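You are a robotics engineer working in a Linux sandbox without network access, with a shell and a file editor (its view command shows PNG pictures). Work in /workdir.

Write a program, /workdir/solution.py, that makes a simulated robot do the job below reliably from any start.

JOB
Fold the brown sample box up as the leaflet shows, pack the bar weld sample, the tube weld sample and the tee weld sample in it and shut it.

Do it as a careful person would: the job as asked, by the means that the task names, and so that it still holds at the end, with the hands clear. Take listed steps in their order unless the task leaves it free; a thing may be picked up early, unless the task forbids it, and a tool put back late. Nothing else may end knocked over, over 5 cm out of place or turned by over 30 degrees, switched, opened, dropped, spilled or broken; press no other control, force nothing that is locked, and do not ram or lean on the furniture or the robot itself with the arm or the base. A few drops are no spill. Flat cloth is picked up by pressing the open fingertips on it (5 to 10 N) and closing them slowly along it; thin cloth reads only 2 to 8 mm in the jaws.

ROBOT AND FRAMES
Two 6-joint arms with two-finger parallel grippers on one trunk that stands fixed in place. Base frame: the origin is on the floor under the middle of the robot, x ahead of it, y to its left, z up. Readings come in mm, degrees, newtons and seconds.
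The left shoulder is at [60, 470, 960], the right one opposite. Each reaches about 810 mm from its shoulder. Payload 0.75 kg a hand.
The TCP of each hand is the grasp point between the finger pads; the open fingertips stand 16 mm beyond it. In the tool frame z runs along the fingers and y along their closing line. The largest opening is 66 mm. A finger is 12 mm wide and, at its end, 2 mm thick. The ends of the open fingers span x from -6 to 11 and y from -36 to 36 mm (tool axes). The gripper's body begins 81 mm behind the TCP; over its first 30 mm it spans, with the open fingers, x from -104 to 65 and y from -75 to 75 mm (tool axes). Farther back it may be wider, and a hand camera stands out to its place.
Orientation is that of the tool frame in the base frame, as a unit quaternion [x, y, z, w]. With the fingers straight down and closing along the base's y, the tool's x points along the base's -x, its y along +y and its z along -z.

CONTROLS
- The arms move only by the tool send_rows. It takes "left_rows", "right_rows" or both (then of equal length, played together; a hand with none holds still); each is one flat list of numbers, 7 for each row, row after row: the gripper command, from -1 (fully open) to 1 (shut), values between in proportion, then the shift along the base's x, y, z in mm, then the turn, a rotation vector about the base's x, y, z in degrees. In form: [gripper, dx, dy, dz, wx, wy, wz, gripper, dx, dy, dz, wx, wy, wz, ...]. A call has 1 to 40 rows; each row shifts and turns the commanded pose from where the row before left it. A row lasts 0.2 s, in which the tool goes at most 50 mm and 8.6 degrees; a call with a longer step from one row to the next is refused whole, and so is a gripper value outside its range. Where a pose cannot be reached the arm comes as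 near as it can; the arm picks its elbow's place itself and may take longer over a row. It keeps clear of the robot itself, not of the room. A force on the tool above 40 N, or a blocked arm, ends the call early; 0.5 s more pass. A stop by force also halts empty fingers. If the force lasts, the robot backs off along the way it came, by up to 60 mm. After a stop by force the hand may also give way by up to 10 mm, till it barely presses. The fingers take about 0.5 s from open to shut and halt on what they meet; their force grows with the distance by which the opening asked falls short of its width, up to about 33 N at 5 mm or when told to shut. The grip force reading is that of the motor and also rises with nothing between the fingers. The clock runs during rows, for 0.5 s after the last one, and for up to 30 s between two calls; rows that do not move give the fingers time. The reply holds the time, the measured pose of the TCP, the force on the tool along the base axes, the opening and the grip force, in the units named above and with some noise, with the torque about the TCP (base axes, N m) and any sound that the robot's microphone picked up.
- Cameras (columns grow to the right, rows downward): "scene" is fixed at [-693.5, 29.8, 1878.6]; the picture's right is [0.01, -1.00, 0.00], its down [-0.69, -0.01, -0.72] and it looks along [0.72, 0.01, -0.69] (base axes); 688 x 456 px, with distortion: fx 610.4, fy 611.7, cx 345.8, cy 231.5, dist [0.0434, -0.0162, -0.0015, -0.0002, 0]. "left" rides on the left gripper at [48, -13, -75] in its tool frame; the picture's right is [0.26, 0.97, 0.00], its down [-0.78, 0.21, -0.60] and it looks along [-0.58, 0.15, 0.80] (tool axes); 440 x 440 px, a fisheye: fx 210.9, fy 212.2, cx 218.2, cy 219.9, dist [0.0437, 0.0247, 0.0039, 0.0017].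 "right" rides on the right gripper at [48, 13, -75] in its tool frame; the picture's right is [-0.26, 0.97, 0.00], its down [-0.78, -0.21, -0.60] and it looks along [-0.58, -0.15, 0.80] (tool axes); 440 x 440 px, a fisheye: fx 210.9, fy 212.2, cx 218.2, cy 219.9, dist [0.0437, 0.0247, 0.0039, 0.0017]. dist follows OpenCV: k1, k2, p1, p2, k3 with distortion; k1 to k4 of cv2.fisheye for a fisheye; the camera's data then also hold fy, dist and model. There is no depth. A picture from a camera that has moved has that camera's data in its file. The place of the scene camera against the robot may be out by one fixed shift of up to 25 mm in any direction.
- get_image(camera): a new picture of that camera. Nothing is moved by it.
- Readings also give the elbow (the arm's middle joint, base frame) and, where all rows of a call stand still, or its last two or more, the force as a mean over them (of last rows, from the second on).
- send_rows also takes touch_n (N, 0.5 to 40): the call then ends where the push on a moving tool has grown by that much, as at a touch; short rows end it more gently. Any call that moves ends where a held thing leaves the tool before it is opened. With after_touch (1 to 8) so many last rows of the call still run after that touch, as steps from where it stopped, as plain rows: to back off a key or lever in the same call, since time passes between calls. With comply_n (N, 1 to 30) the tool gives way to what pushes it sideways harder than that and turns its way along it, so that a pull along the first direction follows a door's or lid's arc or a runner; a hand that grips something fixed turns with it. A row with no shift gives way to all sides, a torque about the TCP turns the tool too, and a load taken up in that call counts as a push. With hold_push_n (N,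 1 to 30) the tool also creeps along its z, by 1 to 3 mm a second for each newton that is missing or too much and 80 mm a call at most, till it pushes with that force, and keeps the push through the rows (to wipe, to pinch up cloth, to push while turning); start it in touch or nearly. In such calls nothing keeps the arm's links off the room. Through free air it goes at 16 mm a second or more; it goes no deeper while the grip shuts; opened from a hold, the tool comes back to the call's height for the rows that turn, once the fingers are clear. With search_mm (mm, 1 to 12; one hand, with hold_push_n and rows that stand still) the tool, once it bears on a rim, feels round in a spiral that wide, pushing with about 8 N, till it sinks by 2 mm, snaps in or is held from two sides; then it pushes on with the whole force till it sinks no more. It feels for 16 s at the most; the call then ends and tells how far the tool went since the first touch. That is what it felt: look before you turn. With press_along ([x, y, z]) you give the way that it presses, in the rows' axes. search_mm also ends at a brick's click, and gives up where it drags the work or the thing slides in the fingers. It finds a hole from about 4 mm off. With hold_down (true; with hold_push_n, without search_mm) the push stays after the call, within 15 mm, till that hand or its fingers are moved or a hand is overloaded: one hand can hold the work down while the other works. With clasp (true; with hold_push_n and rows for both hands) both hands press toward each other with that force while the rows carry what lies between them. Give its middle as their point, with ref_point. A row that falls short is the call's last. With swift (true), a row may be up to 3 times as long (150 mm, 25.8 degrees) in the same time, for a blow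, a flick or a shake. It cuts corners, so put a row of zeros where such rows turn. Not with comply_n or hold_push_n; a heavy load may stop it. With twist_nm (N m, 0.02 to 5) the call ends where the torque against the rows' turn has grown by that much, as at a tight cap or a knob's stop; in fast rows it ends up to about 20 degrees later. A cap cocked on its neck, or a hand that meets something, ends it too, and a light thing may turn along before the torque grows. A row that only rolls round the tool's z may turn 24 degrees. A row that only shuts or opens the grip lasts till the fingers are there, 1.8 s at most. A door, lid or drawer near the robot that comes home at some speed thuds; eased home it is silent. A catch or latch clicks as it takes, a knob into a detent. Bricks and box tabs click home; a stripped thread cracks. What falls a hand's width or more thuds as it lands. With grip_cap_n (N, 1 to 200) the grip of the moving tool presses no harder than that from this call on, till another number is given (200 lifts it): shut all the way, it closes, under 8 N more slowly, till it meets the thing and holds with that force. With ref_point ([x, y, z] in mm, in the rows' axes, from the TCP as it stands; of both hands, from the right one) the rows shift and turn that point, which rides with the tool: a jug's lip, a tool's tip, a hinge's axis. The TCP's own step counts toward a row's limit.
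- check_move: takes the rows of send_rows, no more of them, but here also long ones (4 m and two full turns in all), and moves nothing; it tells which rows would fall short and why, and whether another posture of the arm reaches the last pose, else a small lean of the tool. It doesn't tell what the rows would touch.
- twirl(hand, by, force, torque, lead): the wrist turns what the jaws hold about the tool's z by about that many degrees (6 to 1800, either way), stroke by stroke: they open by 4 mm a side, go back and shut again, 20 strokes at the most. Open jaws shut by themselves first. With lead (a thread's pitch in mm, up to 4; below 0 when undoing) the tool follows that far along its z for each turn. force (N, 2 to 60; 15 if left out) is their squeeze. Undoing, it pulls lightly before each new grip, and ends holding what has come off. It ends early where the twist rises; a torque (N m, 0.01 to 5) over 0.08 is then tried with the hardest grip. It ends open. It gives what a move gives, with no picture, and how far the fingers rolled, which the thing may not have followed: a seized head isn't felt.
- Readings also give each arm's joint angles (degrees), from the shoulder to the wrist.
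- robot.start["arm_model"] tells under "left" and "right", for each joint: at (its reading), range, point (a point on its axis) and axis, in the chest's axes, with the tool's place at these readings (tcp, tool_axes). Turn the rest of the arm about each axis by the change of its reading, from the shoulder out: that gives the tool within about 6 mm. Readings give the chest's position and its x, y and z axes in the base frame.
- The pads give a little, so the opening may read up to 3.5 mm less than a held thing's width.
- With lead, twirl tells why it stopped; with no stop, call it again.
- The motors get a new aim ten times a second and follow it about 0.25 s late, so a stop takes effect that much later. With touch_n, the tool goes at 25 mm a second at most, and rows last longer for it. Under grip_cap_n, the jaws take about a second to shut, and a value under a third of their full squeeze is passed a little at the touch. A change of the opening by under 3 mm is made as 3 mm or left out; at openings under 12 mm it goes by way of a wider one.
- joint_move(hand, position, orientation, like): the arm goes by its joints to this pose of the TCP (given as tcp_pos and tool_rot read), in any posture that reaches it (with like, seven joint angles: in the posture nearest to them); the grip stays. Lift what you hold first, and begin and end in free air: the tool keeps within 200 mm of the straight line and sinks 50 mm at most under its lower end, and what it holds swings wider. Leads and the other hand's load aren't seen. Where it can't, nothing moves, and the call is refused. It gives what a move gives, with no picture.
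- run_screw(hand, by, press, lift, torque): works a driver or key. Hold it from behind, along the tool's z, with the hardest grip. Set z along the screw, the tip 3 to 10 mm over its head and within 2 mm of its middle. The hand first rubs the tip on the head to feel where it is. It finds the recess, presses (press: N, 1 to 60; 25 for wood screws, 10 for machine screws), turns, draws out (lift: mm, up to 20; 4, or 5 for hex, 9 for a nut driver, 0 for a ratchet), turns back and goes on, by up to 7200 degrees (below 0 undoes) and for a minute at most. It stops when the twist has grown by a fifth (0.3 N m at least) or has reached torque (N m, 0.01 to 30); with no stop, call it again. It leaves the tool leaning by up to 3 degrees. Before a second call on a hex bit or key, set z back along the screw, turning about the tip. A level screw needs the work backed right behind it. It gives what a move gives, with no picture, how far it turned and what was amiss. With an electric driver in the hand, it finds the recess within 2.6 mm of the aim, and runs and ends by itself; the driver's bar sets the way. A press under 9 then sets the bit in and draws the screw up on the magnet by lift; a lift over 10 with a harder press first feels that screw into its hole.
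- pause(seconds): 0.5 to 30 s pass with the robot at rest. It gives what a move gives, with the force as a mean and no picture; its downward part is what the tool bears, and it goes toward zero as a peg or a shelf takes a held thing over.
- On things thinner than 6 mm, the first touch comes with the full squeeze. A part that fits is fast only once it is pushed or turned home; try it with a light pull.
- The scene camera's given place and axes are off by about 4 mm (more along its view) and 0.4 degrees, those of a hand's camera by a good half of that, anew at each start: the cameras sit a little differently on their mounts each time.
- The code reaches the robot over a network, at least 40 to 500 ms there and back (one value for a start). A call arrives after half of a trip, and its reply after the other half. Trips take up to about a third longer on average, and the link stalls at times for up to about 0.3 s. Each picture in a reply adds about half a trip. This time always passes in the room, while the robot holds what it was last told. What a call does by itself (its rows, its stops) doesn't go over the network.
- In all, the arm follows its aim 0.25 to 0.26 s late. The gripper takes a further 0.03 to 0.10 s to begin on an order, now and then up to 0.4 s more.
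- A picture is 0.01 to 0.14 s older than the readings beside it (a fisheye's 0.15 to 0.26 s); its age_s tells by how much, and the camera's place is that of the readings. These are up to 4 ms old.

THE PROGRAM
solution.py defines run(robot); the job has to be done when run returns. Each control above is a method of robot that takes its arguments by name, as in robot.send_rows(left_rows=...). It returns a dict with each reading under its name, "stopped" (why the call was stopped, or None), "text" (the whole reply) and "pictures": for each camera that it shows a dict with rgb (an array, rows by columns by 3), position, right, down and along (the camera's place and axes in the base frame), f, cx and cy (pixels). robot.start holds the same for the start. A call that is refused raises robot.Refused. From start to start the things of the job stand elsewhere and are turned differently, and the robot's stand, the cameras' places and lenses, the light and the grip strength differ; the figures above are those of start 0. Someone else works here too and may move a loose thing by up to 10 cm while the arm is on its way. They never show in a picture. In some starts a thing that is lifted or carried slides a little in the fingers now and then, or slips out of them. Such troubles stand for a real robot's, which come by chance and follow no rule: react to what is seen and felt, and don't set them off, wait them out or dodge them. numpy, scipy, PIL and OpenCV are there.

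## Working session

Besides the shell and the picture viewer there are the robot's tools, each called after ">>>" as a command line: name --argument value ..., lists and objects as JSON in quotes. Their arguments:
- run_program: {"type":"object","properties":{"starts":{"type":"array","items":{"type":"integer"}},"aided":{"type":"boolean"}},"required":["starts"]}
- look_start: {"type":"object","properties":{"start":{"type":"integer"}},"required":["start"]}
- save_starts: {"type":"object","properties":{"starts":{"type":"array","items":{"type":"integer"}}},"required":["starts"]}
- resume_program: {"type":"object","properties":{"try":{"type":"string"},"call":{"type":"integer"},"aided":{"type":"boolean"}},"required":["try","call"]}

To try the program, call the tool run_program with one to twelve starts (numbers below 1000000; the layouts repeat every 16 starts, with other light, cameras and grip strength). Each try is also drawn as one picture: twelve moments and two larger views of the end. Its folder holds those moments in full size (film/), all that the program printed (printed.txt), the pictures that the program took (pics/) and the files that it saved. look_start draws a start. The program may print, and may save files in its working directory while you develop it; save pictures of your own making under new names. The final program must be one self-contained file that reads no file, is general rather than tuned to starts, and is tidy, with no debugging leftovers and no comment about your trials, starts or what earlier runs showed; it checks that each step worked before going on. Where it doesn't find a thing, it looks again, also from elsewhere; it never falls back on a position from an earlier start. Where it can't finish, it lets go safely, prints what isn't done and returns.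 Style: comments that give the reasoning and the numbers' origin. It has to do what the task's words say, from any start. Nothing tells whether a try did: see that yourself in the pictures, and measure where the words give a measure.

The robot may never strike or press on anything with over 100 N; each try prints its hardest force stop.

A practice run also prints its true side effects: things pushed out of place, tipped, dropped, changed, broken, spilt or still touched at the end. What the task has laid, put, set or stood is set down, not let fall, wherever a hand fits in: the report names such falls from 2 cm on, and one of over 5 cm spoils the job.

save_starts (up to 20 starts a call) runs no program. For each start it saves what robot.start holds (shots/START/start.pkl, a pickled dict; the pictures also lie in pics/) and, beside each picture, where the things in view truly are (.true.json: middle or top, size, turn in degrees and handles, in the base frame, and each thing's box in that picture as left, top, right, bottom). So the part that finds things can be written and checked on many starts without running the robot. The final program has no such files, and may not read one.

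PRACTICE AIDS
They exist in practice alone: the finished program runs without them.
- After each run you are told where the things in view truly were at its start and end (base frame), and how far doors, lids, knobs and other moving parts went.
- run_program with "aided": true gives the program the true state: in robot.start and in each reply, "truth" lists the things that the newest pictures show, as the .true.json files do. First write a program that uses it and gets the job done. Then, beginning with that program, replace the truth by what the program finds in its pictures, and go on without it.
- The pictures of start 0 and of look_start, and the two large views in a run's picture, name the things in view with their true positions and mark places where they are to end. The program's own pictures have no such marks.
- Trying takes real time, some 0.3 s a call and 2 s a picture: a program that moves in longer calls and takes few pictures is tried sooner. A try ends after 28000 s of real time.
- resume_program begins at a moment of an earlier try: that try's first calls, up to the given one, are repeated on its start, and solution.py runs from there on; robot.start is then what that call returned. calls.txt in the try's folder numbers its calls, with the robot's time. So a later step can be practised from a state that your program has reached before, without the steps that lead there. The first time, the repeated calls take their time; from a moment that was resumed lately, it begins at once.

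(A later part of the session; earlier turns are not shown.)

```bash
cd /workdir && cat src/7_steps.py
```

```text
# ------------------------------------------------------------- hands on card

FLOOR_X, FLOOR_Y = PANEL["floor"].outline[0]


def across(u, z, lean=0, gap=0, finger=0, push=(0, 0), opening=None):
    """A pose with the jaws across a crease: u inward from it, z up, the body leaning inward.

    (u, z) is the inner fingertip's place for finger 1, the outer one's for -1
    and else their middle, with the tips gap apart; opening is what the jaws
    are told, where that differs.
    """
    tool = tool_axes(vec(0, -sin(lean), -cos(lean)), vec(0, -cos(lean), sin(lean)))
    return Pose(vec(0, u, z) + tool[:, 1] * finger * gap / 2, tool,
                gap if opening is None else opening, vec(0, *push))


def backed(pose, distance):
    return lifted(pose, -pose.tool[:, 2] * distance)


def crease_frame(name, along=0):
    """Origin and heading of the frame of across() for a crease that lies on the bench."""
    panel = PANEL[name]
    heading = atan2(panel.outward[0], -panel.outward[1])
    return panel.hinge * (1, 1, 0) + turn(Z, heading) @ X * along, heading


def on_panel(radius, angle, outside=0, hinge=(0, CARD / 2)):
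    """(u, z) of a point on a panel folded up by an angle, or some mm outside it."""
    return hinge + radius * vec(-cos(angle), sin(angle)) - outside * vec(sin(angle), cos(angle))


class Hand:
    """An arm at work in the frame of a way."""

    def __init__(self, job, way):
        self.job, self.way, self.arm = job, way, job.arms[way.side]

    def world(self, pose, place=None):
        x, y, yaw = self.job.tracker.place() if place is None else place
        return moved(self.way.in_box(pose), vec(x, y, self.job.tracker.height() + self.arm.rise), turn(Z, yaw))

    def play(self, *poses, **options):
        self.arm.play(*map(self.world, poses), **options)

    def come(self, hover, pose, check=True):
        """Go to a pose by way of another, from which the box is looked at once more."""
        self.job.travel(self.arm, self.world(hover), rest=2 * check)
        if check:
            self.job.confirm(self.arm)
        self.play(pose, pace=18)
        self.arm.trim()

    def feel_height(self):
        """The hand is pressed down on the flat card, so what it is off its aim is an error in height."""
        self.arm.rise = np.clip(self.arm.rise + self.arm.error()[2], -4, 4)

    def follow(self):
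        """The hand has taken the box along to where it now is; move the frame there too."""
        self.job.tracker.mean[ORIGIN][:2] += self.arm.error()[:2]

    def grip(self, pose, what):
        self.play(pose._replace(gap=0), least=3)
        self.check_grip(what)

    def check_grip(self, what):
        # Card reads about 2 mm between the pads, empty jaws 0.
        if not 0.8 < self.arm.opening() < 7:
            raise Setback(f"the jaws did not get the {what}")

    def let_go(self, gap, distance):
        pose = self.arm.aimed()._replace(gap=gap, push=NO_FORCE)
        self.arm.play(pose, least=3, cap=FULL_GRIP)
        self.arm.play(backed(pose, distance))

    def hold_down(self, pose, force):
        self.come(lifted(pose, 70 * Z), lifted(pose, 8 * Z))
        self.play(pose._replace(push=-force * Z), least=3)


def wall_grip(angle):
    return across(*on_panel(24, angle), max(angle, 60) - 90, 26)


def box_grips(angles):
    """Ways to move the box, and whether they can turn it: by a side wall once one stands."""
    walls = [name for name in ("left side", "right side") if angles[name] > 45]
    if walls:
        return [way for name in walls for along in (-45, 0, 45)
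                for way in ways([wall_grip(angles[name])], *crease_frame(name, along))], True
    return [way for y in (0, 205) for heading in (0, 90)
            for way in ways([across(0, CARD, gap=OPEN)], vec(0, y, 0), heading)], False


def carry(hand, path):
    pose = hand.way.keys[0]
    hand.come(backed(pose, 55), pose)
    hand.grip(pose, "side wall")
    hand.job.tracker.may_have_moved()
    places = [hand.job.tracker.place(), *path]
    poses = [hand.world(pose._replace(gap=0), place) for place in places]
    try:
        hand.arm.play(*poses[1:], rest=1)
    finally:  # even if the move is cut short, the box has come as far as the hand
        now = hand.arm.aimed()
        hand.job.tracker.mean[PLACE] = places[np.argmin(
            [norm(p.tip - now.tip) + norm(rotation_vector(p.tool @ now.tool.T)) for p in poses])]
    hand.let_go(20, 55)


def drag(hand, path):
    """Slide the flat blank under the open fingertips; pads hold on card better than the bench does."""
    pose, press = hand.way.keys[0], 12
    hand.come(lifted(pose, 80 * Z), lifted(pose, 4 * Z))
    hand.play(pose._replace(push=-press * Z), least=3)
    hand.job.tracker.may_have_moved()
    poses = [hand.world(pose, place) for place in path]
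    tips = [hand.arm.aimed().tip] + [p.tip for p in poses]
    hand.arm.play(*(p._replace(push=press * (0.35 * unit(p.tip - before) - Z))
                    for p, before in zip(poses, tips)), rest=1)
    hand.job.tracker.mean[PLACE] = path[-1]
    hand.arm.play(lifted(poses[-1], 3 * Z), least=2)
    hand.arm.play(lifted(poses[-1], 60 * Z))


def inspect(job, arm, pose):
    """The sample at a pose, seen afresh; from 170 mm back the camera takes it in past the fingertips."""
    job.make_room(arm.side)
    job.travel(arm, backed(pose._replace(gap=OPEN), 170), rest=2)
    job.bench.spot_samples(job.picture(arm))
    return job.bench.sample_near(pose.tip[:2], 20)


def slide_sample(job, sample, swept):
    """Draw a sample along under the fingertips, to within easy reach and out of a cloud's way."""
    bench, height = job.bench, job.tracker.height()
    shifts = np.array([turn(Z, bearing) @ X * length for bearing in range(0, 360, 15) for length in (70, 110, 150, 190)])
    paths = np.r_[sample.centre, height + SAMPLE_HEIGHT / 2] + np.linspace(0, 1, 8)[:, None] * shifts[:, None]
    spots, size, cloud = paths[..., None, :], sample.length / 2, job.tracker.shape().cloud()
    with bench.without([sample]):
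        room = np.min([bench.room(spots, size), cloud_room(spots, size, cloud), bench.support(paths) - size], 0)
        ends = paths[:, -1]
        reach = np.min([norm((ends - SHOULDER[side])[:, :2]) for side in SIDES], 0)
        # Within 580 mm of a shoulder the hand can take a sample whichever way it lies.
        merit = (cloud_room(spots[:, -1], size, swept).clip(max=70) + 2 * room[:, -1].clip(max=35)
                 - (reach - 580).clip(0) - norm(shifts) / 8
                 + 10 * (room.min(1) - room[:, 0].clip(max=10)).clip(max=0))
        path = paths[merit.argmax()]
        trials = list(itertools.product(range(0, 360, 20), range(-50, 51, 10)))
        tools = np.array([turn(Z, yaw) @ turn(Y, pitch) @ tool_axes(-Z, Y) for yaw, pitch in trials])
        balls = hand_balls(path[:, None] + SAMPLE_HEIGHT / 2 * Z, tools, 0)
        clear = np.minimum(bench.room(balls, HAND_RADII), cloud_room(balls, HAND_RADII, cloud)).min(0) + 10
    margins = {side: np.minimum(joint_margin(inverse(side, path[:, None], tools)).min(0), clear) for side in SIDES}
    side = max(SIDES, key=lambda side: margins[side].max())
    if margins[side].max() < -10:
        raise OutOfReach()
    # Among the easy ways, the one with the camera on the upper side sees the sample best.
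    arm, tool = job.arms[side], tools[(margins[side].clip(max=30) + 5 * tools[:, 2, 0]).argmax()]
    sample = inspect(job, arm, Pose(path[0], tool))
    start = Pose(np.r_[sample.centre, height + SAMPLE_HEIGHT + 12], tool, 0)
    job.travel(arm, lifted(start, 40 * Z))
    arm.play(start)
    arm.trim()
    # Aimed at the tee's flange, the springy arm presses harder on the taller samples.
    start = start._replace(tip=np.r_[sample.centre, height + 6], push=-4 * Z)
    end = start._replace(tip=np.r_[path[-1, :2], height + 6], push=3 * unit(path[-1] - path[0]) - 4 * Z)
    arm.play(start, pace=8, rest=1)
    arm.play(end, pace=12, rest=1)
    arm.play(lifted(end, 60 * Z), pace=12)
    bench.set_samples([other._replace(centre=end.tip[:2]) if other is sample else other for other in bench.samples])
    job.travel(arm, backed(end._replace(gap=OPEN), 200), rest=2)
    bench.spot_samples(job.picture(arm))


# ---------------------------------------------------------------- the steps

def spring_back(peak):
    """The angle that a crease keeps after some seconds at a peak angle, as measured."""
    return 0.66 * peak - 8.4


class Step:
    """A part of the job.  The job calls act() and looks, until done() or out of patience."""

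    patience = 6

    def __init__(self, job, title, *creases):
        self.job, self.title, self.creases, self.tries = job, title, creases, 0

    def angle(self, name):
        return self.job.tracker.angles()[name]

    def close(self):
        """Called once the step has been seen to be done."""


class Raise(Step):
    """Lift a panel that lies on the bench, with one hand.

    The inner fingertip pins the card just inside the crease, the outer one
    closes on the panel's edge, and the hand rolls about the inner tip.
    """

    patience = 10
    # On a flat panel the pinning tip slides if the squeeze is much over half the press.
    # Pushing inward, by less than the bench's friction holds, takes load off it.
    SQUEEZE, INWARD = 10, 0.33

    def __init__(self, job, name, span, goal, spots):
        super().__init__(job, f"fold up the {name}", name)
        self.name, self.span, self.goal = name, span, goal
        # The outer tip is to be on the bench and the inner one, with most of the load, on the card.
        self.level = -atan2(0.8 * CARD, span + 12)
        keys = [self.pin(4, lean, span + 4, up=up) for lean, up in ((-3, 90), (-3, 0), (25, 0), (48, 0))]
        self.pinching = alone(way for along in spots for way in ways(keys, *crease_frame(name, along)))

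    def pin(self, u, lean, gap, opening=None, press=0, up=0):
        return across(u, CARD + up + 2 * max(0, sin(lean)), lean, gap, 1, (self.INWARD * press, -press), opening)

    def approach(self, hand, pose):
        hand.come(lifted(pose, 90 * Z), pose)

    def pinch(self, top):
        hand, = self.job.arrange(self.pinching)
        arm, start = hand.arm, self.angle(self.name)
        flat, span = start < 6, self.span * cos(start) + CARD * sin(start)
        wide, least_gap = min(OPEN, span + 12), span - 14

        def both_down(u, push=(0, 0), opening=None, up=0):
            return across(u, CARD / 2 + up, self.level, wide, 0, push, opening)

        self.approach(hand, both_down(-span / 2, up=5))
        self.job.tracker.expect(nudged=[name for name in HINGES if self.name in lineage(name) and WIDTH[name] > 10])
        hand.play(both_down(-span / 2, (0, -12)), least=3)
        hand.feel_height()
        # The outer tip tends to stay put on the bench, so closing draws the hand outward.
        middle = -span / 2 - 2.5
        hand.play(both_down(-span / 2, (0, -18)), both_down(middle, (18 * self.INWARD, -18), span - 8),
                  least=3, cap=self.SQUEEZE if flat else 14)
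        hand.follow()
        pivot, closed, lean = middle + (arm.opening() + PAD_GIVE) / 2, arm.opening(), self.level

        def roll(last, press):
            gap, first = arm.opening() + PAD_GIVE, -arm.push[2]
            hand.play(*(self.pin(pivot, lean + (last - lean) * t, gap, least_gap, first + (press - first) * t)
                        for t in steps((last - lean) / 5.5)))
            return last

        if flat and closed < span - 5:
            self.level += 0.9  # the inner tip was not down on the card
        else:
            lean = roll(20, 18)
            if flat and arm.opening() < span - 9:
                self.level += -0.8 if closed > span + 3 else 0.6  # a tip has slipped: the outer one, or the inner
            else:
                lean = roll(top, 12)
                self.job.tracker.expect({self.name: spring_back(min(90, start + top + 4))})
                self.job.link.wait(4)
        # A leaning tip that is pressed into the crease sticks there; unloaded and set upright it comes free.
        hand.play(self.pin(pivot, lean, arm.opening() + PAD_GIVE, least_gap, 2), least=2)
        hand.play(self.pin(pivot, lean, min(OPEN, arm.opening() + 12), up=1), least=3, cap=FULL_GRIP)
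        upright = self.pin(pivot, min(lean, 6), OPEN)
        hand.play(upright._replace(push=-4 * Z), backed(upright, 8), backed(upright, 80))


class Fold(Raise):
    """Fold a panel until it stays about upright: raise it, take it by its faces and overbend it."""

    DEPTH = 14     # of the grip; the rest of the panel must clear the jaws when bent over
    STEEPEST = 42  # lean at which the hand's body still clears the far wall
    HALF = 98      # a peak that leaves a side steep enough to turn the box by

    def __init__(self, job, name, goal=80, peak=148, width=None, spots=(0, -25, 25)):
        super().__init__(job, name, WIDTH[name], goal, spots)
        self.width, self.peak, self.bends = width or WIDTH[name], peak, 0
        self.graspable = 17  # from this angle on the outer finger fits under the edge
        self.bending, self.half_bending = (self.ways_to_bend(top, spots) for top in (peak, self.HALF))

    def ways_to_bend(self, peak, spots):
        keys = [backed(self.entry(20), 45), self.entry(20)]
        keys += [self.held(angle) for angle in np.linspace(85, min(peak, 90 + self.STEEPEST), 3)]
        return alone(way for along in spots for way in ways(keys, *crease_frame(self.name, along)))

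    def entry(self, angle):
        first = max(angle, 60)
        u, z = on_panel(-self.DEPTH, first, (angle - first) / 20, on_panel(self.width, angle))
        return across(u, max(z, 7.5), first - 90, 26)

    def held(self, angle):
        # Past the steepest lean the panel turns on between the jaws and pries them apart.
        askew = max(0, angle - 90 - self.STEEPEST)
        # Pressing down keeps the box from sliding away under the crease's spring.
        return across(*on_panel(self.width - self.DEPTH, angle, -self.DEPTH * sin(askew) / 2), angle - 90 - askew,
                      push=(0, -np.interp(angle, (70, 110, 150), (0, 9, 11))))

    def done(self):
        return self.angle(self.name) >= self.goal - (8 if self.bends >= 3 else 0)

    def needs(self):
        return [self.pinching, self.bending][int(self.angle(self.name) >= self.graspable):]

    def act(self):
        if self.angle(self.name) < self.graspable:
            self.pinch(48)
            return
        try:
            self.overbend(self.peak + 5 * bool(self.bends), self.bending)
        except OutOfReach:
            if box_grips(self.job.tracker.angles())[1]:
                raise
            self.overbend(self.HALF, self.half_bending)

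    def overbend(self, peak, need):
        hand, = self.job.arrange(need)
        start, last = self.angle(self.name), min(peak, 90 + self.STEEPEST)
        entry, first = self.entry(start), max(start, 60)
        hand.come(backed(entry, 45), entry)
        self.job.tracker.expect({self.name: start})
< truncated lines 321-478 >
...      clear = self.pushing(-6, 30, 44)
        pusher.play(clear, least=3)
        pusher.play(backed(clear, 30), backed(self.top(68), 45))
        pusher.play(self.top(66), pace=15)
        pusher.arm.trim(1.5)
        clicks = self.job.link.clicks
        self.press_home(pusher, pincher, clicks)
        pusher.play(self.top(62), backed(self.top(75), 50))
        pincher.let_go(34, 65)
        if self.job.link.clicks >= clicks + 2:  # one for each tab
            self.job.tracker.assume(self.LATCHED, 2)

    def press_home(self, pusher, pincher, clicks):
        pusher.play(self.top(56), least=2)
        # A light pinch that is pushed down slides on the front wall and drags the inner one along.
        for squeeze, drag_down in ((8, 10), (12, 16), (15, 21)):
            pinch = self.PINCH._replace(push=-drag_down * Z)
            pincher.play(pinch, least=3, cap=squeeze)
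            for force in (15, 25, 30, 33):
                if force > -pusher.arm.push[2] and pusher.arm.force() < 33:  # the robot stops at 40 N
                    pusher.play(self.top(53, force), least=3, firm=True, rest=1)
            self.job.link.wait(6)
            pincher.play(pinch._replace(gap=16), least=3, rest=2, cap=FULL_GRIP)
            if self.job.link.clicks > clicks:
                break


class BendBack(Step):
    """Crease the back wall by tipping the finished tray over it, the lid lying on the bench."""

    PEAK = 92

    def __init__(self, job):
        super().__init__(job, "fold up the back wall", "back wall")
        swept = Shape(dict.fromkeys(HINGES, 0) | {"back wall": 20}).cloud()[FACE_POINTS[:, 1] > FLOOR_Y]
        self.need = alone(way for x in (-FLOOR_X, FLOOR_X) for way in ways(
            [backed(self.pose(0, 24), 60)] + [self.pose(angle) for angle in (0, 45, self.PEAK)],
            vec(x, FLOOR_Y, 0), cloud=swept))

    @staticmethod
    def pose(angle, gap=0, press=0):
        # The hand starts leaning back by half the swing, and so ends leaning forward by as much.
        swing = turn(-X, angle)
        return Pose(CARD / 2 * Z + swing @ vec(0, -56.5, 18.5), swing @ turn(X, 42) @ tool_axes(-Z, X),
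                    gap, -press * Z)

    def done(self):
        return self.angle("back wall") > 25

    def needs(self):
        return [self.need]

    def act(self):
        hand, = self.job.arrange(self.need)
        entry = self.pose(0, 24)
        hand.come(backed(entry, 60), entry)
        hand.grip(entry, "side wall")
        self.job.tracker.expect({"back wall": 38}, {"back wall": 10}, nudged=["lid"])
        hand.play(*(self.pose(self.PEAK * t, press=3) for t in steps(18)))
        self.job.link.wait(5)
        hand.play(*(self.pose(self.PEAK * (1 - t)) for t in steps(16)))
        hand.let_go(18, 60)


class Shut(Step):
    """Push the lid over from behind while the other hand holds the box down by its front wall.

    The outer finger does the pushing; near the end the inner one draws the flap
    in, so that it passes behind the front wall.  The wings follow their slope.
    """

    patience = 4
    SHUT = {"back wall": 87, "lid": 92, "flap": 87}

    def __init__(self, job):
        super().__init__(job, "shut the lid", "back wall", "lid", "flap")
        self.start, self.seen_shut = 38, False
        keys = [backed(self.pose(38, outside=12), 70)] + [self.pose(angle) for angle in (38, 75, 100, 135, 152)]
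        keys += [self.tucking(169, 38), self.pose(180, lean=-10)]
        self.need = [option for sign in (1, -1) for option in together(
            ways(keys, *crease_frame("back wall", -35 * sign)),
            ways([backed(self.holding(72), 45), self.holding(51)], *crease_frame("front wall", -50 * sign)))]

    @staticmethod
    def holding(z, force=0):
        # The fingers lie on the wall's top, which is 10 mm wide, and leave the flap's way behind it free.
        return across(4, z, -68, push=(0, -force))

    def pose(self, angle, gap=OPEN, lean=None, radius=None, outside=CARD / 2, press=0):
        """The push on the lid when it is at an angle to the bench; the back wall rises first."""
        if lean is None:
            # From 150 degrees on the jaws slant by 30 to the lid, which sets the inner tip
            # on the flap's face.  Any steeper, and they would squeeze it edge-on.
            lean = np.interp(angle, (38, 75, 100, 152, 180), (-35, -15, 0, 0, 30))
        if radius is None:
            radius = np.interp(angle, (135, 152), (125, 110))  # the open jaws just span the flap
        hinge = on_panel(WIDTH["back wall"], min(90, self.start + max(0, angle - self.lid_angle())))
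        # A finger that leans over the lid meets its far edge before its tip does.
        outside += max(0, (WIDTH["lid"] - radius) * sin(90 + lean - angle))
        return across(*on_panel(radius, angle, outside, hinge), lean, gap, -1, (0, -press))

    def tucking(self, angle, gap):
        # The flap's spring takes some 4 N, under which the lid gives 4 mm till its wings bear on the ears.
        return self.pose(angle, gap, angle - 143, 106)._replace(push=-4 * Y)

    def lid_angle(self):
        return self.start + max(0, self.angle("lid"))

    def done(self):
        return self.seen_shut

    def needs(self):
        return [self.need]

    def act(self):
        job = self.job
        hand, holder = job.arrange(self.need)
        self.start = self.angle("back wall")
        if self.lid_angle() < 165:
            if self.angle("lid") > 30:  # it would bend before the back wall is up
                raise GiveUp("the lid has sprung open, and its wings would now jam on the ears")
            self.swing_and_tuck(hand, holder)
        else:
            hand.come(backed(self.pose(165, lean=0), 70), self.pose(165, lean=0), check=False)
        press = self.pose(180, lean=-10, radius=120, press=12)
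        hand.play(press, pace=3, rest=3)
        job.link.wait(4)
        hand.play(lifted(press, 10 * Z), lifted(press, 80 * Z), least=3)
        job.link.wait(8)  # a lid that is not held by its flap springs open meanwhile
        # The open lid comes first, so that the hand keeps clear of it on its way to look.
        job.tracker.expect(*({"back wall": wall, "lid": lid, "flap": flap}
                             for wall, lid, flap in ((50, 54, 70), (40, 50, 20), (88, 70, 20))), self.SHUT)
        self.seen_shut = self.looks_shut(afresh=False) and self.looks_shut(afresh=True)

    def swing_and_tuck(self, hand, holder):
        first = self.lid_angle()
        entry = self.pose(first, outside=12)
        holder.come(backed(self.holding(72), 45), self.holding(62), check=False)
        holder.play(self.holding(51, 15), least=4, firm=True)
        hand.come(backed(entry, 70), entry, check=False)
        self.job.tracker.expect({"back wall": self.start, "lid": first - self.start})
        hand.play(*(self.pose(first + (152 - first) * t) for t in steps((152 - first) / 4.5)))
        # The flap's edge comes level with the wall's top at 165 degrees.  An opening of 38 mm
        # holds it 15 mm behind the wall; should it land on top all the same, the hand stays high.
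        for gap in (38, 32, 26):
            hand.play(self.tucking(154, gap), pace=3, least=6, rest=1)
            hand.play(self.tucking(162, gap), self.tucking(169, gap), pace=4, rest=2)
            if hand.arm.error()[2] < 5:
                break
            hand.play(self.pose(153, gap + 12), pace=6)
        hand.play(self.pose(171, 50, 14), self.pose(173, 60, 0), pace=4, least=4)
        holder.play(self.holding(51), backed(self.holding(52), 20), backed(self.holding(72), 70), least=3)
        self.job.park(holder.arm)

    def looks_shut(self, afresh):
        view, tracker = self.job.look(afresh), self.job.tracker
        shut = Shape(tracker.angles() | self.SHUT, tracker.mean[ORIGIN], tracker.mean[YAW])
        # A flap left outside would add a tenth to the box's picture.
        return view.stray_card(shut) < 0.04 and self.angle("back wall") + self.angle("lid") > 170


class Pack(Step):
    """Set the samples down side by side in the tray, their long sides along its sides."""

    COUNT = 3
    SLOTS = (0, -48, 48)  # leave a finger's room beside the widest sample, 36 mm
    TIP_HEIGHT = 7        # above the tee's flange, and well down the flat bar's side
    SPREAD = 54
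    LIFT, LOAD = 95, 45   # a carried sample, which reaches 45 mm from the fingertips, clears the walls
    patience = 14

    def __init__(self, job):
        super().__init__(job, "pack the three weld samples")
        self.packed = []  # where they lie along the tray's x

    def done(self):
        return len(self.packed) >= self.COUNT

    def grasps(self, sample):
        """(cost, side, pitch, pose) of the grasps in reach, best first.

        The hand leans to reach farther: along the sample (pitch), a little across
        it, or askew; the closing jaws turn the sample into line.
        """
        job = self.job
        trials = np.array(list(itertools.product(
            (0, 180), (0, -12, 12, -24, 24, -36, 36), (0, -10, 10), (0, -15, 15, -30, 30, -42, 42))))
        half, skew, roll, pitch = trials.T
        tools = turn(Z, sample.heading + half + skew) @ turn(X, roll) @ turn(Y, pitch) @ tool_axes(-Z, Y)
        heights = np.maximum(self.TIP_HEIGHT, 2 + abs(tools[:, 2, :2]) @ (6, self.SPREAD / 2))
        tips = np.c_[np.tile(sample.centre, (len(tools), 1)), job.tracker.height() + heights]
        balls = hand_balls(tips, tools, self.SPREAD)
        with job.bench.without([sample]):
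            room = job.bench.room(balls, HAND_RADII)
        crowded = -np.minimum(room, 5) - cloud_room(balls, HAND_RADII, job.tracker.shape().cloud()).clip(0, 10)
        found = []
        for side in SIDES:
            margin = joint_margin(inverse(side, tips, tools))
            cost = abs(trials) @ (0, 0.35, 0.5, 0.1) - np.minimum(margin, 20) + crowded
            found += [(cost[k], side, pitch[k], Pose(tips[k], tools[k], self.SPREAD))
                      for k in np.flatnonzero((margin > job.caution) & (room > -15))]
        return sorted(found, key=lambda grasp: grasp[0])

    def options(self, side, pitch, grasp):
        """Ways to set down a sample taken at a pitch; up to 15 degrees of that it can right itself."""
        angles, found = self.job.tracker.angles() | Latch.LATCHED, []
        cloud = Shape(angles | {"back wall": max(angles["back wall"], 30)}).cloud()
        balls = hand_balls(grasp.tip + np.outer((0, self.LIFT), Z), grasp.tool, grasp.gap)
        berth = Berth(balls.reshape(-1, 3), np.tile(HAND_RADII, 2), cloud, side)
        free = sorted(self.SLOTS, key=lambda x: -min([abs(x - other) for other in self.packed] + [40]))
        for x, heading, less in itertools.product(free[:self.COUNT - len(self.packed)], (90, -90), (0, 15)):
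            lean = np.sign(pitch) * max(0, abs(pitch) - less)
            pose = Pose(vec(0, 0, CARD + self.TIP_HEIGHT), turn(Y, lean) @ tool_axes(-Z, Y), 34)
            way = Way(side, 1, [pose, lifted(pose, self.LIFT * Z)], x * X, heading)
            if abs(lean) <= 30 and cloud_room(way.balls, way.radii, cloud) > -8:
                found.append((way, berth))
        return found

    def choices(self, sample):
        """For each hand and pitch that will do, the best grasp and the options to set down."""
        best = {}
        for grasp in self.grasps(sample):
            best.setdefault(grasp[1:3], grasp)
        least = min((grasp[0] for grasp in best.values()), default=0)
        return [(grasp, self.options(*grasp[1:])) for grasp in best.values() if grasp[0] < least + 20]

    def need(self, sample):
        return [option for _, options in self.choices(sample) for option in options]

    def needs(self):
        return [need for need in map(self.need, self.job.bench.samples) if need]

    def plan(self, sample):
        """The grasp and the way to set down that do best together, where the box now lies."""
        pairs = [(grasp[0] - min(margin, 20), grasp, option[0]) for grasp, options in self.choices(sample) if options
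                 for margin, option in zip(self.job.margins(options), options) if margin >= self.job.caution - 3]
        if not pairs:
            raise Setback("no hand can bring the sample to the tray")
        _, (_, side, _, pose), way = min(pairs, key=lambda pair: pair[0])
        return self.job.arms[side], pose, way

    def act(self):
        job = self.job
        if not job.bench.samples:
            job.search(1)
            self.count_in_tray()
            return
        sample = max(job.bench.samples, key=lambda s: max(job.margins(self.need(s)), default=-999))
        try:
            job.arrange(self.need(sample), park=False)
        except OutOfReach:
            slide_sample(job, job.bench.sample_near(sample.centre, 130), job.tracker.shape().cloud())
            return
        arm, pose, way = self.plan(job.bench.sample_near(sample.centre, 130))
        picker, pose, way = self.plan(inspect(job, arm, pose))
        if picker is arm:
            self.fetch(arm, pose, Hand(job, way))

    def fetch(self, arm, pose, hand):
        job = self.job
        job.travel(arm, backed(pose, 50))
        arm.play(backed(pose, 25))
        arm.trim(1.5)
        held = pose._replace(tip=np.r_[pose.tip[:2], job.tracker.height() + self.TIP_HEIGHT], gap=0)
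        arm.play(pose, pace=12)
        arm.play(held, least=4)
        job.bench.set_samples([s for s in job.bench.samples if norm(s.centre - pose.tip[:2]) > 20])
        self.check_load(arm)
        setting, above = (key._replace(gap=0) for key in hand.way.keys)
        try:
            arm.play(lifted(held, self.LIFT * Z))
            self.check_load(arm)
            job.travel(arm, hand.world(above), rest=2, load=self.LOAD)
            self.check_load(arm)
            job.confirm(arm)
            hand.play(lifted(setting, 14 * Z), pace=15)
            arm.trim(1.5)
        except Setback:
            if arm.opening() > 1.5:
                job.travel(arm, lifted(held, self.LIFT * Z), load=self.LOAD)
                self.set_down(arm, held)
            raise
        self.check_load(arm)
        self.set_down(arm, hand.world(setting))
        self.packed.append(hand.way.origin[0])
        job.tracker.may_have_moved()

    @staticmethod
    def check_load(arm):
        if arm.opening() < 1.5:  # the thinnest part, the tee's web, reads over 3
            raise Setback("the sample is not in the jaws")

    @staticmethod
    def set_down(arm, pose):
        arm.play(pose._replace(push=-2 * Z), pace=5, rest=1)
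        free = pose._replace(gap=max(arm.opening() + 11, 16))
        arm.play(free, least=3)
        arm.play(lifted(free, 75 * Z))

    def count_in_tray(self):
        """Note samples that have come to lie in the tray otherwise than by being set there."""
        for x in self.job.samples_in_tray():
            if all(abs(x - other) > 18 for other in self.packed):
                self.packed.append(x)
```

```bash
cd /workdir && sed -n 318,480p src/7_steps.py
```

```text
        entry, first = self.entry(start), max(start, 60)
        hand.come(backed(entry, 45), entry)
        self.job.tracker.expect({self.name: start})
        self.graspable = min(start + 10, 55)  # should this grip miss, raise the panel further first
        hand.play(entry._replace(gap=0), least=3)
        hand.play(self.held(first), least=1 + (first - start) / 10)
        hand.check_grip(self.name)
        self.bends += peak >= self.peak
        hand.play(*(self.held(first + (last - first) * t) for t in steps(10)))
        if peak > last:
            hand.play(*(self.held(last + (peak - last) * t) for t in steps(5)), cap=8)
        self.job.link.wait(5)
        hand.play(*(self.held(angle)._replace(push=NO_FORCE)
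                    for angle in np.linspace(peak, spring_back(peak), 11)[1:]))
        hand.check_grip(self.name)
        self.job.tracker.assume({self.name: spring_back(peak) - 3}, 5)
        # A side's ears meet the bench while it is bent over, and stay splayed by this much.
        self.job.tracker.assume({panel.name: -8 * (peak > 130) for panel in PANELS if panel.parent == self.name}, 1.5)
        hand.let_go(20, 45)


class RaiseFront(Raise):
    """Raise the front wall till a finger fits under it, pinching it by the inner wall's foot."""

    # The outer tip must not slip up the inner wall, which would only fold over.
    SQUEEZE, INWARD = 14, 0.15

    def __init__(self, job):
        super().__init__(job, "front wall", WIDTH["front wall"] + WIDTH["wall top"] + CARD / 2, 19, [0])

    def done(self):
        return self.angle(self.name) >= self.goal

    def needs(self):
        return [self.pinching]

    def approach(self, hand, pose):
        # The inner wall's top edge overhangs its foot, so the hand comes down farther out.
        super().approach(hand, lifted(pose, -14 * Y))
        hand.play(pose, least=3)
        hand.arm.trim()

    def act(self):
        self.pinch(48 - max(0, self.angle(self.name)) / 2)


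class TurnEar(Step):
    """Turn an ear in by its top edge, while the other hand holds the box down."""

    PEAK = 148

    def __init__(self, job, side, end):
        self.wall, self.name = f"{side} side", f"{side} {end} ear"
        self.sign = vec(1 if side == "right" else -1, 1 if end == "back" else -1, 1)
        self.corner = vec(FLOOR_X, abs(PANEL[self.name].hinge[1]), CARD / 2) * self.sign
        super().__init__(job, f"turn in the {self.name}", self.name)
        keys = [backed(self.pose(85, -10, 26), 50)] + [self.pose(85, angle) for angle in (-10, 40, 95, self.PEAK)]
        holds = [way for x, y, heading in ((-62, -162, 0), (62, -162, 0), (0, 245, 180))
                 for swing, lean in ((0, 0), (0, -42), (-55, -42), (55, -42))
                 for way in ways([across(0, CARD, lean)], vec(x, y, 0), heading + swing)]
        self.need = together(ways(keys), holds)

    def pose(self, wall, angle, gap=0):
        up, out = vec(self.sign[0] * cos(wall), 0, sin(wall)), Y * self.sign[1]
        swing = turn(up * self.sign.prod(), angle)
        return Pose(self.corner + 25 * up + swing @ out * 36, swing @ tool_axes(-up, np.cross(up, out)), gap)

    def done(self):
        return self.angle(self.name) >= 70

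    def needs(self):
        return [self.need]

    def act(self):
        hand, holder = self.job.arrange(self.need)
        holder.hold_down(holder.way.keys[0], 18)
        wall, start = self.angle(self.wall), self.angle(self.name)
        entry = self.pose(wall, start, 30)
        hand.come(backed(entry, 50), entry)
        self.job.tracker.expect({self.name: start})
        hand.grip(entry, self.name)
        hand.play(*(self.pose(wall, start + (self.PEAK - start) * t) for t in steps((self.PEAK - start) / 6)))
        self.job.link.wait(4)
        hand.play(*(self.pose(wall, angle) for angle in np.linspace(self.PEAK, 88, 11)[1:]))
        hand.check_grip(self.name)
        self.job.tracker.assume({self.name: spring_back(self.PEAK) - 4}, 3)
        hand.let_go(16, 50)
        holder.play(lifted(holder.way.keys[0], 70 * Z))


class Latch(Step):
    """Roll the inner wall over the ears and press its tabs into the slots.

    The pusher stands the front wall up with its lower finger and lays the
    inner wall over with the upper one.  The other hand, which has held the box
    till then, pinches both walls together.  The narrow wall top folds last and
    only under some 30 N from above; then the tabs drop in as the pinch eases.
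    """

    LEAN = -65  # lays the lower finger's sloping back level
    LATCHED = {"front wall": 89, "wall top": 86, "inner wall": 94}
    SPRUNG = {"front wall": 52, "wall top": 30, "inner wall": 87}
    HOLD = across(96, CARD, 24)
    OVER = across(13, 66, 0, 50)
    PINCH = across(6.5, 14.6, 6, push=(0, -4))

    def __init__(self, job):
        super().__init__(job, "roll the inner wall over and latch it", "front wall")
        pushing = [backed(self.before(25), 50), self.before(25), self.pushing(-3, 28, 29), self.top(53)]
        self.need = [option for sign in (1, -1) for option in together(
            ways(pushing, *crease_frame("front wall", -50 * sign)),
            ways([self.hold(sign), self.OVER, self.PINCH], *crease_frame("front wall", 62 * sign)))]

    def hold(self, sign):
        return lifted(self.HOLD, -42 * sign * X)

    def pushing(self, u, z, gap=OPEN, push=(0, 0)):
        return across(u, z, self.LEAN, gap, -1, push)

    def under(self, angle, outside, push=(0, 0)):
        """At the front wall's outer face; a low wall is taken farther out, lest the floor lift."""
        u, z = on_panel(np.interp(angle, (30, 90), (42, 27.5)), angle, outside)
        return self.pushing(u, max(z, 9), push=push)

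    def before(self, angle):
        return lifted(self.under(angle, 9), -30 * Y)

    @staticmethod
    def top(z, force=0):
        return across(22, z, -60, push=(force / 4, -force))

    def done(self):
        return self.angle("front wall") > 78 and self.angle("wall top") + self.angle("inner wall") > 160

    def close(self):
        self.job.tracker.lock(self.LATCHED | {f"{side} {part}": 89.5 for side in SIDES for part in ("side", "front ear")})

    def needs(self):
        return [self.need]

    def act(self):
        pusher, pincher = self.job.arrange(self.need)
        hold, start = self.hold(np.sign(pincher.way.origin[0])), self.angle("front wall")
        pincher.hold_down(hold, 20)
        pusher.come(backed(self.before(start), 50), self.before(start), check=False)
        self.job.tracker.expect(self.LATCHED, self.SPRUNG, {name: self.angle(name) for name in self.SPRUNG},
                                nudged=("left side", "right side"))
        pusher.play(self.under(start, 9), pace=10)
        pusher.play(*(self.under(angle, 4, (3, 0)) for angle in start + (90 - start) * steps(10)), rest=2)
        pusher.play(self.pushing(-3, 28, 29, (3, -2)), least=6)
        pusher.play(self.pushing(-3, 28, 29, (2, -14)), least=3, rest=2)

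        pincher.play(lifted(hold, 70 * Z), self.OVER)
        pincher.arm.trim()
        pincher.play(across(13, 22, 0, 31), across(8, 16.5, 3, 21, push=(0, -6)), pace=4, least=5)
        pincher.play(self.PINCH, least=4)
        pusher.play(self.pushing(-3, 26, 29, (3, -14)), least=3, rest=4)
        if not 7 < pincher.arm.opening() < 17:
            raise Setback("the walls did not come together")

        clear = self.pushing(-6, 30, 44)
        pusher.play(clear, least=3)
        pusher.play(backed(clear, 30), backed(self.top(68), 45))
```

```bash
cd /workdir && cat src/5_bench.py src/6_planner.py
```

```text
# --------------------------------------------------------------- the bench

MAP_LOW, MAP_HIGH, MAP_CELL = vec(60, -720), vec(960, 900), 5
PLATFORM_EDGE, PLATFORM_TOP = 190, 833  # the robot's own, as check_move reports them
TRUNK_EDGE, BASE_RADIUS = 100, 130      # keep the hands off the trunk and the arms' bases
COLUMN_RADIUS = 160                     # keeps card off the column under the platform
STAND_HEIGHT, STAND_SLOPE = 270, 0.3    # of the leaflet on its stand; its face leans back by 20 degrees
SAMPLE_HEIGHT = 22                      # the tallest sample lies 20 high

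# A sample lying flat: its middle, the heading of its long axis, and its size.
Sample = namedtuple("Sample", "centre heading length width")


def bench_grid(cell, height, margin=0, low=MAP_LOW, high=MAP_HIGH):
    x, y = (np.arange(a - margin, b + margin, cell) for a, b in zip(low, high))
    return np.stack(np.broadcast_arrays(x[:, None], y, height), -1).astype(np.float32)


def signed_distance(mask):
    """Distance in mm from a set of map cells, negative inside it."""
    if mask.all() or not mask.any():
        return np.full(mask.shape, -999 if mask.all() else 999, np.float32)
    outside, inside = (cv2.distanceTransform(m.astype(np.uint8), cv2.DIST_L2, 5) for m in (~mask, mask))
    return (outside - inside) * MAP_CELL


def opened(mask, size):
    kernel = cv2.getStructuringElement(cv2.MORPH_ELLIPSE, (size, size))
    return cv2.morphologyEx(mask.astype(np.uint8), cv2.MORPH_OPEN, kernel) > 0


def convex_hull(mask):
    hull = np.zeros(mask.shape, np.uint8)
    if mask.any():
        cv2.fillConvexPoly(hull, cv2.convexHull(cv2.findNonZero(mask.astype(np.uint8))), 1)
    return hull > 0


def prism_distance(beside, above):
    return np.hypot(np.maximum(beside, 0), np.maximum(above, 0)) + np.minimum(np.maximum(beside, above), 0)


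def grey_blobs(view, grid, allowed):
    """The samples that stand on a patch of a level plane: what is neither card nor bench."""
    cell = grid[1, 0, 0] - grid[0, 0, 0]
    # Card and bench blend to grey in a thin line; the hands and their shadows are dark.
    plain = opened((view.kind == 0) & (view.grey > 0.35 * view.bench_grey), 3).astype(np.float32)
    # Only over its footprint does a sample block the sight both low down and higher up.
    layers = np.stack([grid + 2 * Z, grid + 14 * Z]).astype(np.float32)
    spots = view.project(layers)
    clear = view.shows(layers).all(0) & (view.eye[2] - grid[..., 2] > cos(58) * norm(view.eye - grid))
    solid = (pick_up(plain, spots[0]) > 0.5) & (pick_up(plain, spots[1]) > 0.5) & clear
    closed = cv2.morphologyEx((solid & allowed).astype(np.uint8), cv2.MORPH_CLOSE, np.ones((4, 4)))
    labels, count = ndimage.label(opened(closed, 5))
    cut_off, grey = set(labels[ndimage.maximum_filter(~clear, 5)]), pick_up(view.grey, spots[1])
    blobs = []
    for label in set(range(1, count + 1)) - cut_off:
        mine = labels == label
        # A sliver of the floor beyond the bench's edge has more grey beside it.
        rim = ndimage.maximum_filter(mine, 7) & ~mine
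        if np.percentile(grey[mine], 70) > 0.8 * view.bench_grey and (solid & ~allowed)[rim].mean() < 0.15:
            points = grid[mine][:, :2].astype(float)
            spread, axes = np.linalg.eigh(np.cov(points.T))
            width, length = np.sqrt(12 * spread)  # as of an evenly filled rectangle
            if 700 < mine.sum() * cell ** 2 < 7000 and length < 150 and width > 17:
                blobs.append(Sample(points.mean(0), atan2(axes[1, 1], axes[0, 1]), length, width))
    return blobs


class Bench:
    """Maps of the bench top: its extent, what stands on it, and the loose samples."""

    def __init__(self, tracker, views):
        self.tracker = tracker
        grid = bench_grid(MAP_CELL, tracker.height())
        blue, bright = np.zeros((2, *grid.shape[:2]))
        for view in map(tracker.corrected, views):
            spots, clear = view.project(grid), view.shows(grid)
            kind = pick_up(view.kind, spots)
            blue += clear & (kind < -0.5)
            bright += clear & (kind > -0.5) & (pick_up(view.grey, spots) > view.bench_grey)
        crossings = tracker.shape().crossings(vec(0, 0, 1e6), grid.reshape(-1, 3))
        blank = np.isfinite(crossings.min(1)).reshape(blue.shape)
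        free = opened(blue > 0, 3) | ndimage.maximum_filter(blank, 5) & (grid[..., 0] > PLATFORM_EDGE)
        # The bench is convex: it is the hull of the blue that hangs together with the blank.
        # Its blue legs, which show beyond its edge, are too thin to count.
        labels = ndimage.label(opened(free, 15))[0]
        top = convex_hull(labels == np.bincount(labels[blank & (labels > 0)], minlength=1).argmax())
        # A thing that stands there hides its footing from every view; samples are too small to count.
        labels, count = ndimage.label(opened(top & ~free & (bright > 0), 3))
        standing = np.zeros_like(top)
        for label in range(1, count + 1):
            if opened(labels == label, 15).any():
                standing |= convex_hull(opened(labels == label, 5))
        self.inside, self.standing = -signed_distance(top), signed_distance(standing)
        self.set_samples([])
        for view in views:
            self.spot_samples(view)

    @cached_property
    def setback(self):
        """By how much the leaflet's face recedes for each mm of height; it is a tent, 420 mm long."""
        if self.standing.min() < 0:
            hull = cv2.convexHull(cv2.findNonZero((self.standing < 0).astype(np.uint8)))
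            hull = cv2.approxPolyDP(hull, 3, True)[:, 0, ::-1] * MAP_CELL + MAP_LOW
            for a, b in zip(hull, np.roll(hull, -1, 0)):
                inward = unit((b - a)[::-1] * (1, -1))
                inward *= np.sign(inward @ (hull.mean(0) - a))
                if 280 < norm(b - a) < 450 and inward @ unit(a + b) > 0.6:  # the face toward the robot
                    return STAND_SLOPE * inward
        return np.zeros(2)

    def cells(self, points):
        index = ((points[..., :2] - MAP_LOW) / MAP_CELL + 0.5).astype(np.int32)
        rows, columns = self.inside.shape
        return index[..., 0].clip(0, rows - 1), index[..., 1].clip(0, columns - 1)

    def support(self, points):
        """How far points are inside the bench's edge."""
        return self.inside[self.cells(points)]

    def set_samples(self, samples):
        self.samples = samples
        mask = np.zeros(self.inside.shape, np.uint8)
        for sample in samples:
            corners = cv2.boxPoints(((0, 0), (sample.length, sample.width), sample.heading))
            cells = (corners + sample.centre - MAP_LOW)[:, ::-1] / MAP_CELL
            cv2.fillConvexPoly(mask, np.round(cells).astype(np.int32), 1)
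        self.loose = signed_distance(mask > 0)

    def spot_samples(self, view):
        """Replace what is known of the samples by what a view shows of its part of the bench."""
        height = self.tracker.height()
        middle = view.eye + view.tool[:, 2] * (height - view.eye[2]) / view.tool[2, 2]
        grid = bench_grid(2.5, height, 0, np.maximum(middle[:2] - 400, MAP_LOW), np.minimum(middle[:2] + 400, MAP_HIGH))
        allowed = (self.support(grid) > 5) & (self.standing[self.cells(grid)] > 10) & (grid[..., 0] > PLATFORM_EDGE)
        seen = [blob for blob in grey_blobs(view, grid, allowed)
                if blob.length > 50 and self.standing[self.cells(blob.centre)] > 25 and not self.in_tray(blob.centre)]
        kept = []
        for sample in self.samples:
            point = np.r_[sample.centre, height + 5][None, None]
            gone = view.shows(point).all() and pick_up(view.kind, view.project(point)).max() < -0.5
            if not gone and all(norm(blob.centre - sample.centre) > 35 for blob in seen):
                kept.append(sample)
        self.set_samples(kept + seen)

    def sample_near(self, point, within):
        near = [sample for sample in self.samples if norm(sample.centre - point) < within]
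        if not near:
            raise Setback("the sample is not where it was seen")
        return min(near, key=lambda sample: norm(sample.centre - point))

    @contextmanager
    def without(self, samples):
        """The bench as it would be without some samples."""
        everything = self.samples
        self.set_samples([sample for sample in everything if all(sample is not other for other in samples)])
        try:
            yield
        finally:
            self.set_samples(everything)

    def sample_balls(self):
        """Centres and radii of balls that enclose the samples, four to each."""
        centres = [np.r_[s.centre + t * (s.length - s.width) * vec(cos(s.heading), sin(s.heading)), 0]
                   for s in self.samples for t in np.linspace(-0.5, 0.5, 4)]
        return (np.reshape(centres, (-1, 3)) + (self.tracker.height() + CARD) * Z,
                np.repeat([0.6 * s.width for s in self.samples], 4))

    def in_tray(self, point):
        x, y, yaw = self.tracker.place()
        return (abs((point - (x, y)) @ turn(Z, yaw)[:2, :2]) < PANEL["floor"].outline[0] + 5).all()

    def room(self, centres, radii):
        """Least clearance of each set of balls, less margins for what the maps may be out by."""
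        cells, up = self.cells(centres), centres[..., 2] - self.tracker.height()
        footing = self.cells(centres[..., :2] - np.minimum(up, STAND_HEIGHT)[..., None] * self.setback)
        stand = prism_distance(self.standing[footing], up - STAND_HEIGHT) - 20
        samples = prism_distance(self.loose[cells], up - SAMPLE_HEIGHT) - 6
        # Card that lies flat passes under the platform, which is 35 mm above the bench.
        platform = prism_distance(centres[..., 0] - PLATFORM_EDGE, centres[..., 2] - PLATFORM_TOP) - 15
        bases = np.hypot(centres[..., 0] - SHOULDER["left"][0], abs(centres[..., 1]) - SHOULDER["left"][1])
        robot = np.minimum(platform, np.minimum(centres[..., 0] - TRUNK_EDGE, bases - BASE_RADIUS))
        robot = np.where(up + radii < 25, norm(centres[..., :2]) - COLUMN_RADIUS, robot)
        return (np.minimum(np.minimum(stand, samples), robot) - radii).min(-1)


# Balls that enclose a hand, from the fingertips: three to a finger (these move
# with the opening), the rail's ends, motor, camera, camera mount and wrist.
HAND_BALLS = np.array([(0, 3, -10), (0, -3, -10), (0, 8, -41), (0, -8, -41), (0, 10, -71), (0, -10, -71),
                       (0, 48, -111), (0, -48, -111), (0, 0, -141), (38, 0, -106), (-74, 0, -136), (0, 0, -216)], float)
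HAND_RADII = vec(9, 9, 18, 18, 27, 27, 27, 27, 45, 27, 36, 45)
FINGER_SIGN = vec(1, -1, 1, -1, 1, -1, 0, 0, 0, 0, 0, 0)


def hand_balls(tip, tool, gap):
    balls = HAND_BALLS + np.outer(FINGER_SIGN, Y) * gap / 2
    return tip[..., None, :] + balls @ np.swapaxes(tool, -1, -2)


def cloud_room(centres, radii, cloud):
    """Least clearance of each set of balls from a cloud of points."""
    return (norm(centres[..., None, :] - cloud).min(-1) - radii).min(-1)


# ---------------------------------------------------------------- planning

COMFORT = 30   # mm of margin worth moving the box for: a step shoves it by about that much
SPARE = 5      # mm that a hand may be short of its margin while it only carries the box
HAND_GAP = 8   # between the hands' balls; at this the robot lets them work side by side


def placed(points, places, height):
    """Points of the box frame in the base frame, for each of some places (x, y, yaw)."""
    origins = np.c_[places[:, :2], np.full(len(places), height)]
    return points @ turn(Z, -places[:, 2]) + origins[:, None]


def moved(pose, origin, axes):
    return Pose(origin + axes @ pose.tip, axes @ pose.tool, pose.gap, axes @ pose.push)


def lifted(pose, shift):
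    return pose._replace(tip=pose.tip + shift, push=NO_FORCE)


class Way:
    """One hand's part in a step: a frame on the box, and key poses of its motion in that frame.

    flip is -1 for the hand turned by half about its fingers.  cloud holds
    points that the card will sweep.
    """

    def __init__(self, side, flip, keys, origin=np.zeros(3), heading=0, cloud=np.zeros((0, 3))):
        self.side, self.flip, self.keys = side, vec(flip, flip, 1), keys
        self.origin, self.axes = origin, turn(Z, heading)
        keys = [self.in_box(key) for key in keys]
        self.tips, self.tools = np.array([k.tip for k in keys]), np.array([k.tool for k in keys])
        self.balls = np.concatenate([hand_balls(k.tip, k.tool, k.gap) for k in keys] + [cloud])
        self.radii = np.r_[np.tile(HAND_RADII, len(keys)), np.zeros(len(cloud))]

    def in_box(self, pose):
        return moved(pose._replace(tool=pose.tool * self.flip), self.origin, self.axes)

    def margin(self, bench, places):
        """For each place of the box, the mm to spare against joint limits and obstacles."""
        height = bench.tracker.height()
        q = inverse(self.side, placed(self.tips, places, height), turn(Z, places[:, 2:]) @ self.tools)
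        margin = joint_margin(q).min(1)
        margin[(abs(np.diff(q, axis=1)) > 150).any((1, 2))] = -99  # a joint would have to unwind
        near = margin > -20
        room = bench.room(placed(self.balls, places[near], height), self.radii)
        backed = bench.support(placed(self.origin[None], places[near], height))[:, 0] - 15
        margin[near] = np.minimum(margin[near], np.minimum(room, backed))
        return margin

    def gap_to(self, other):
        return (norm(self.balls[:, None] - other.balls) - self.radii[:, None] - other.radii).min()


class Berth:
    """Some balls on the bench that the box must keep clear of, such as a hand's at a sample."""

    def __init__(self, balls, radii, cloud, side=None):
        self.balls, self.radii, self.tree, self.side = balls, radii, cKDTree(cloud), side

    def margin(self, bench, places):
        origins = placed(np.zeros((1, 3)), places, bench.tracker.height())
        in_box = (self.balls - origins) @ turn(Z, places[:, 2])
        return (self.tree.query(in_box, distance_upper_bound=150)[0] - self.radii).min(1, initial=99) - 5


def ways(*frame, **more):
    return [Way(side, flip, *frame, **more) for side in SIDES for flip in (1, -1)]


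# A need lists the options for a step; an option has one way for each hand that takes part.

def alone(choices):
    return [(way,) for way in choices]


def together(firsts, seconds):
    return [(a, b) for a in firsts for b in seconds if a.side != b.side and a.gap_to(b) > HAND_GAP]


def ease(need, bench, places):
    """The margin of each option (rows) at each place (columns)."""
    margins = {way: way.margin(bench, places) for way in set(itertools.chain(*need))}
    return np.array([np.min([margins[way] for way in option], 0) for option in need])


class Planner:
    """Finds where the box should lie for the coming steps, and how to slide it there.

    Places form a grid round the present one.  With each grip the box can be
    taken through one connected region of it; regrips lead from region to region.
    """

    PITCH = vec(15, 15, 7.5)
    METRIC, REGRIP = vec(1, 1, 2.5), 150  # a degree, and a new grip, in mm of travel
    SWEEP = 6                             # mm that the card may cut a corner by between two places
    NEIGHBOURS = np.ones((3, 3, 3))
    FOOTING = np.array([(x, y, 0) for x in (-75, 75) for y in (-70, 100)], float)  # round its centre of mass

    def __init__(self, bench, grips, can_turn):
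        self.bench, here, height = bench, bench.tracker.place(), bench.tracker.height()
        low = np.r_[np.minimum((PLATFORM_EDGE, -350) - here[:2], 0), -175 * can_turn] / self.PITCH
        high = np.r_[np.maximum((620, 550) - here[:2], 0), 175 * can_turn] / self.PITCH
        ticks = [np.arange(int(a), int(b) + 1) for a, b in zip(low, high)]
        self.places = here + self.PITCH * np.stack(np.meshgrid(*ticks, indexing="ij"), -1)
        self.home = tuple(-int(a) for a in low)

        # The box may go wherever it is clear, or on its way out of a tight spot.
        footing = bench.support(placed(self.FOOTING, self.places.reshape(-1, 3), height))
        footing = footing.min(1).reshape(self.places.shape[:3])
        free = footing >= min(5, footing[self.home])
        self.room = np.full(free.shape, -99.0)
        shape = Shape(bench.tracker.angles())
        samples = Berth(*bench.sample_balls(), shape.fine_cloud())
        with bench.without(bench.samples):
            self.room[free] = np.concatenate([
                np.minimum(bench.room(placed(shape.cloud(), part, height), 0), samples.margin(bench, part))
                for part in np.array_split(self.places[free], 20)]) - self.SWEEP
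        free &= self.room >= np.minimum(0, self.room[self.home] - 4 + self.distance(self.home) / 8)

        self.reach = {}
        for grip in grips:
            margin = np.full(free.shape, -99.0)
            margin[free] = np.minimum(grip.margin(bench, self.places[free]), COMFORT)
            self.reach[grip] = margin, ndimage.label(margin > -SPARE, self.NEIGHBOURS)[0]
        # For each place, how many grips it takes to get there, and the margin of the last.
        self.hops, self.hold = np.full(free.shape, 99), np.full(free.shape, -99.0)
        self.hops[self.home], self.hold[self.home] = 0, COMFORT
        for hop in range(1, 5):
            earlier = self.hops < hop
            for margin, labels in self.reach.values():
                new = np.isin(labels, labels[earlier]) & (labels > 0) & ~earlier
                self.hops[new], self.hold[new] = hop, np.maximum(self.hold, margin)[new]

    def distance(self, cell):
        return norm((self.places - self.places[cell]) * self.METRIC)

    def target(self, needs, least):
        """The cell for the first need that leaves least to do for the later ones, or None."""
        cells = np.argwhere((self.hops < 99) & (self.hops > 0))
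        margin = ease(needs[0], self.bench, self.places[tuple(cells.T)]).max(0)
        if not (margin >= least).any():
            return None
        fit = cells[margin >= np.clip(margin.max() - 8, least, least + COMFORT)]
        fit = fit[::len(fit) // 400 + 1]
        # Work back from the last need over a sample of the places.  Costs are in mm of travel.
        places = self.places[tuple(np.r_[fit, cells[::len(cells) // 800 + 1]].T)]
        moves = self.REGRIP + norm((places[:, None] - places) * self.METRIC)
        cost = np.zeros(len(places))
        for need in needs[:0:-1]:
            cost += np.clip(COMFORT - ease(need, self.bench, places).max(0), 0, 60) ** 2 / 8
            cost = np.minimum(cost, (moves + cost).min(1))
        now = self.distance(self.home) + self.REGRIP * self.hops - 3 * np.minimum(self.room, 40) - 2 * self.hold
        return tuple(fit[(cost[:len(fit)] + now[tuple(fit.T)]).argmin()])

    def first_leg(self, goal):
        """The grip for the first part of the way to a cell, and the places passed with it."""
        while True:
            legs, detour = [], self.distance(goal) / 20
            for grip, (margin, labels) in self.reach.items():
                region = (labels == labels[goal]) & (labels > 0)
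                merit = np.where(region & (self.hops < self.hops[goal]),
                                 np.minimum(np.minimum(margin, self.hold), margin[goal]) - detour, -np.inf)
                legs.append((merit.max(), np.unravel_index(merit.argmax(), merit.shape), grip, region))
            _, start, grip, region = max(legs, key=lambda leg: leg[0])
            if start == self.home:
                return grip, self.path(region, goal)
            goal = start

    def path(self, region, goal):
        """Spread a wave from the goal, then walk back through it as straight as can be."""
        waves = [self.distance(goal) == 0]
        while not waves[-1][self.home]:
            waves.append(ndimage.binary_dilation(waves[-1], self.NEIGHBOURS, mask=region))
        cell, path = np.array(self.home), []
        for left in range(len(waves) - 1, 0, -1):
            near = np.argwhere(waves[left - 1])
            near = near[abs(near - cell).max(1) <= 1]
            cell = near[norm(near - cell - (goal - cell) / left).argmin()]
            path.append(self.places[tuple(cell)])
        return path
```

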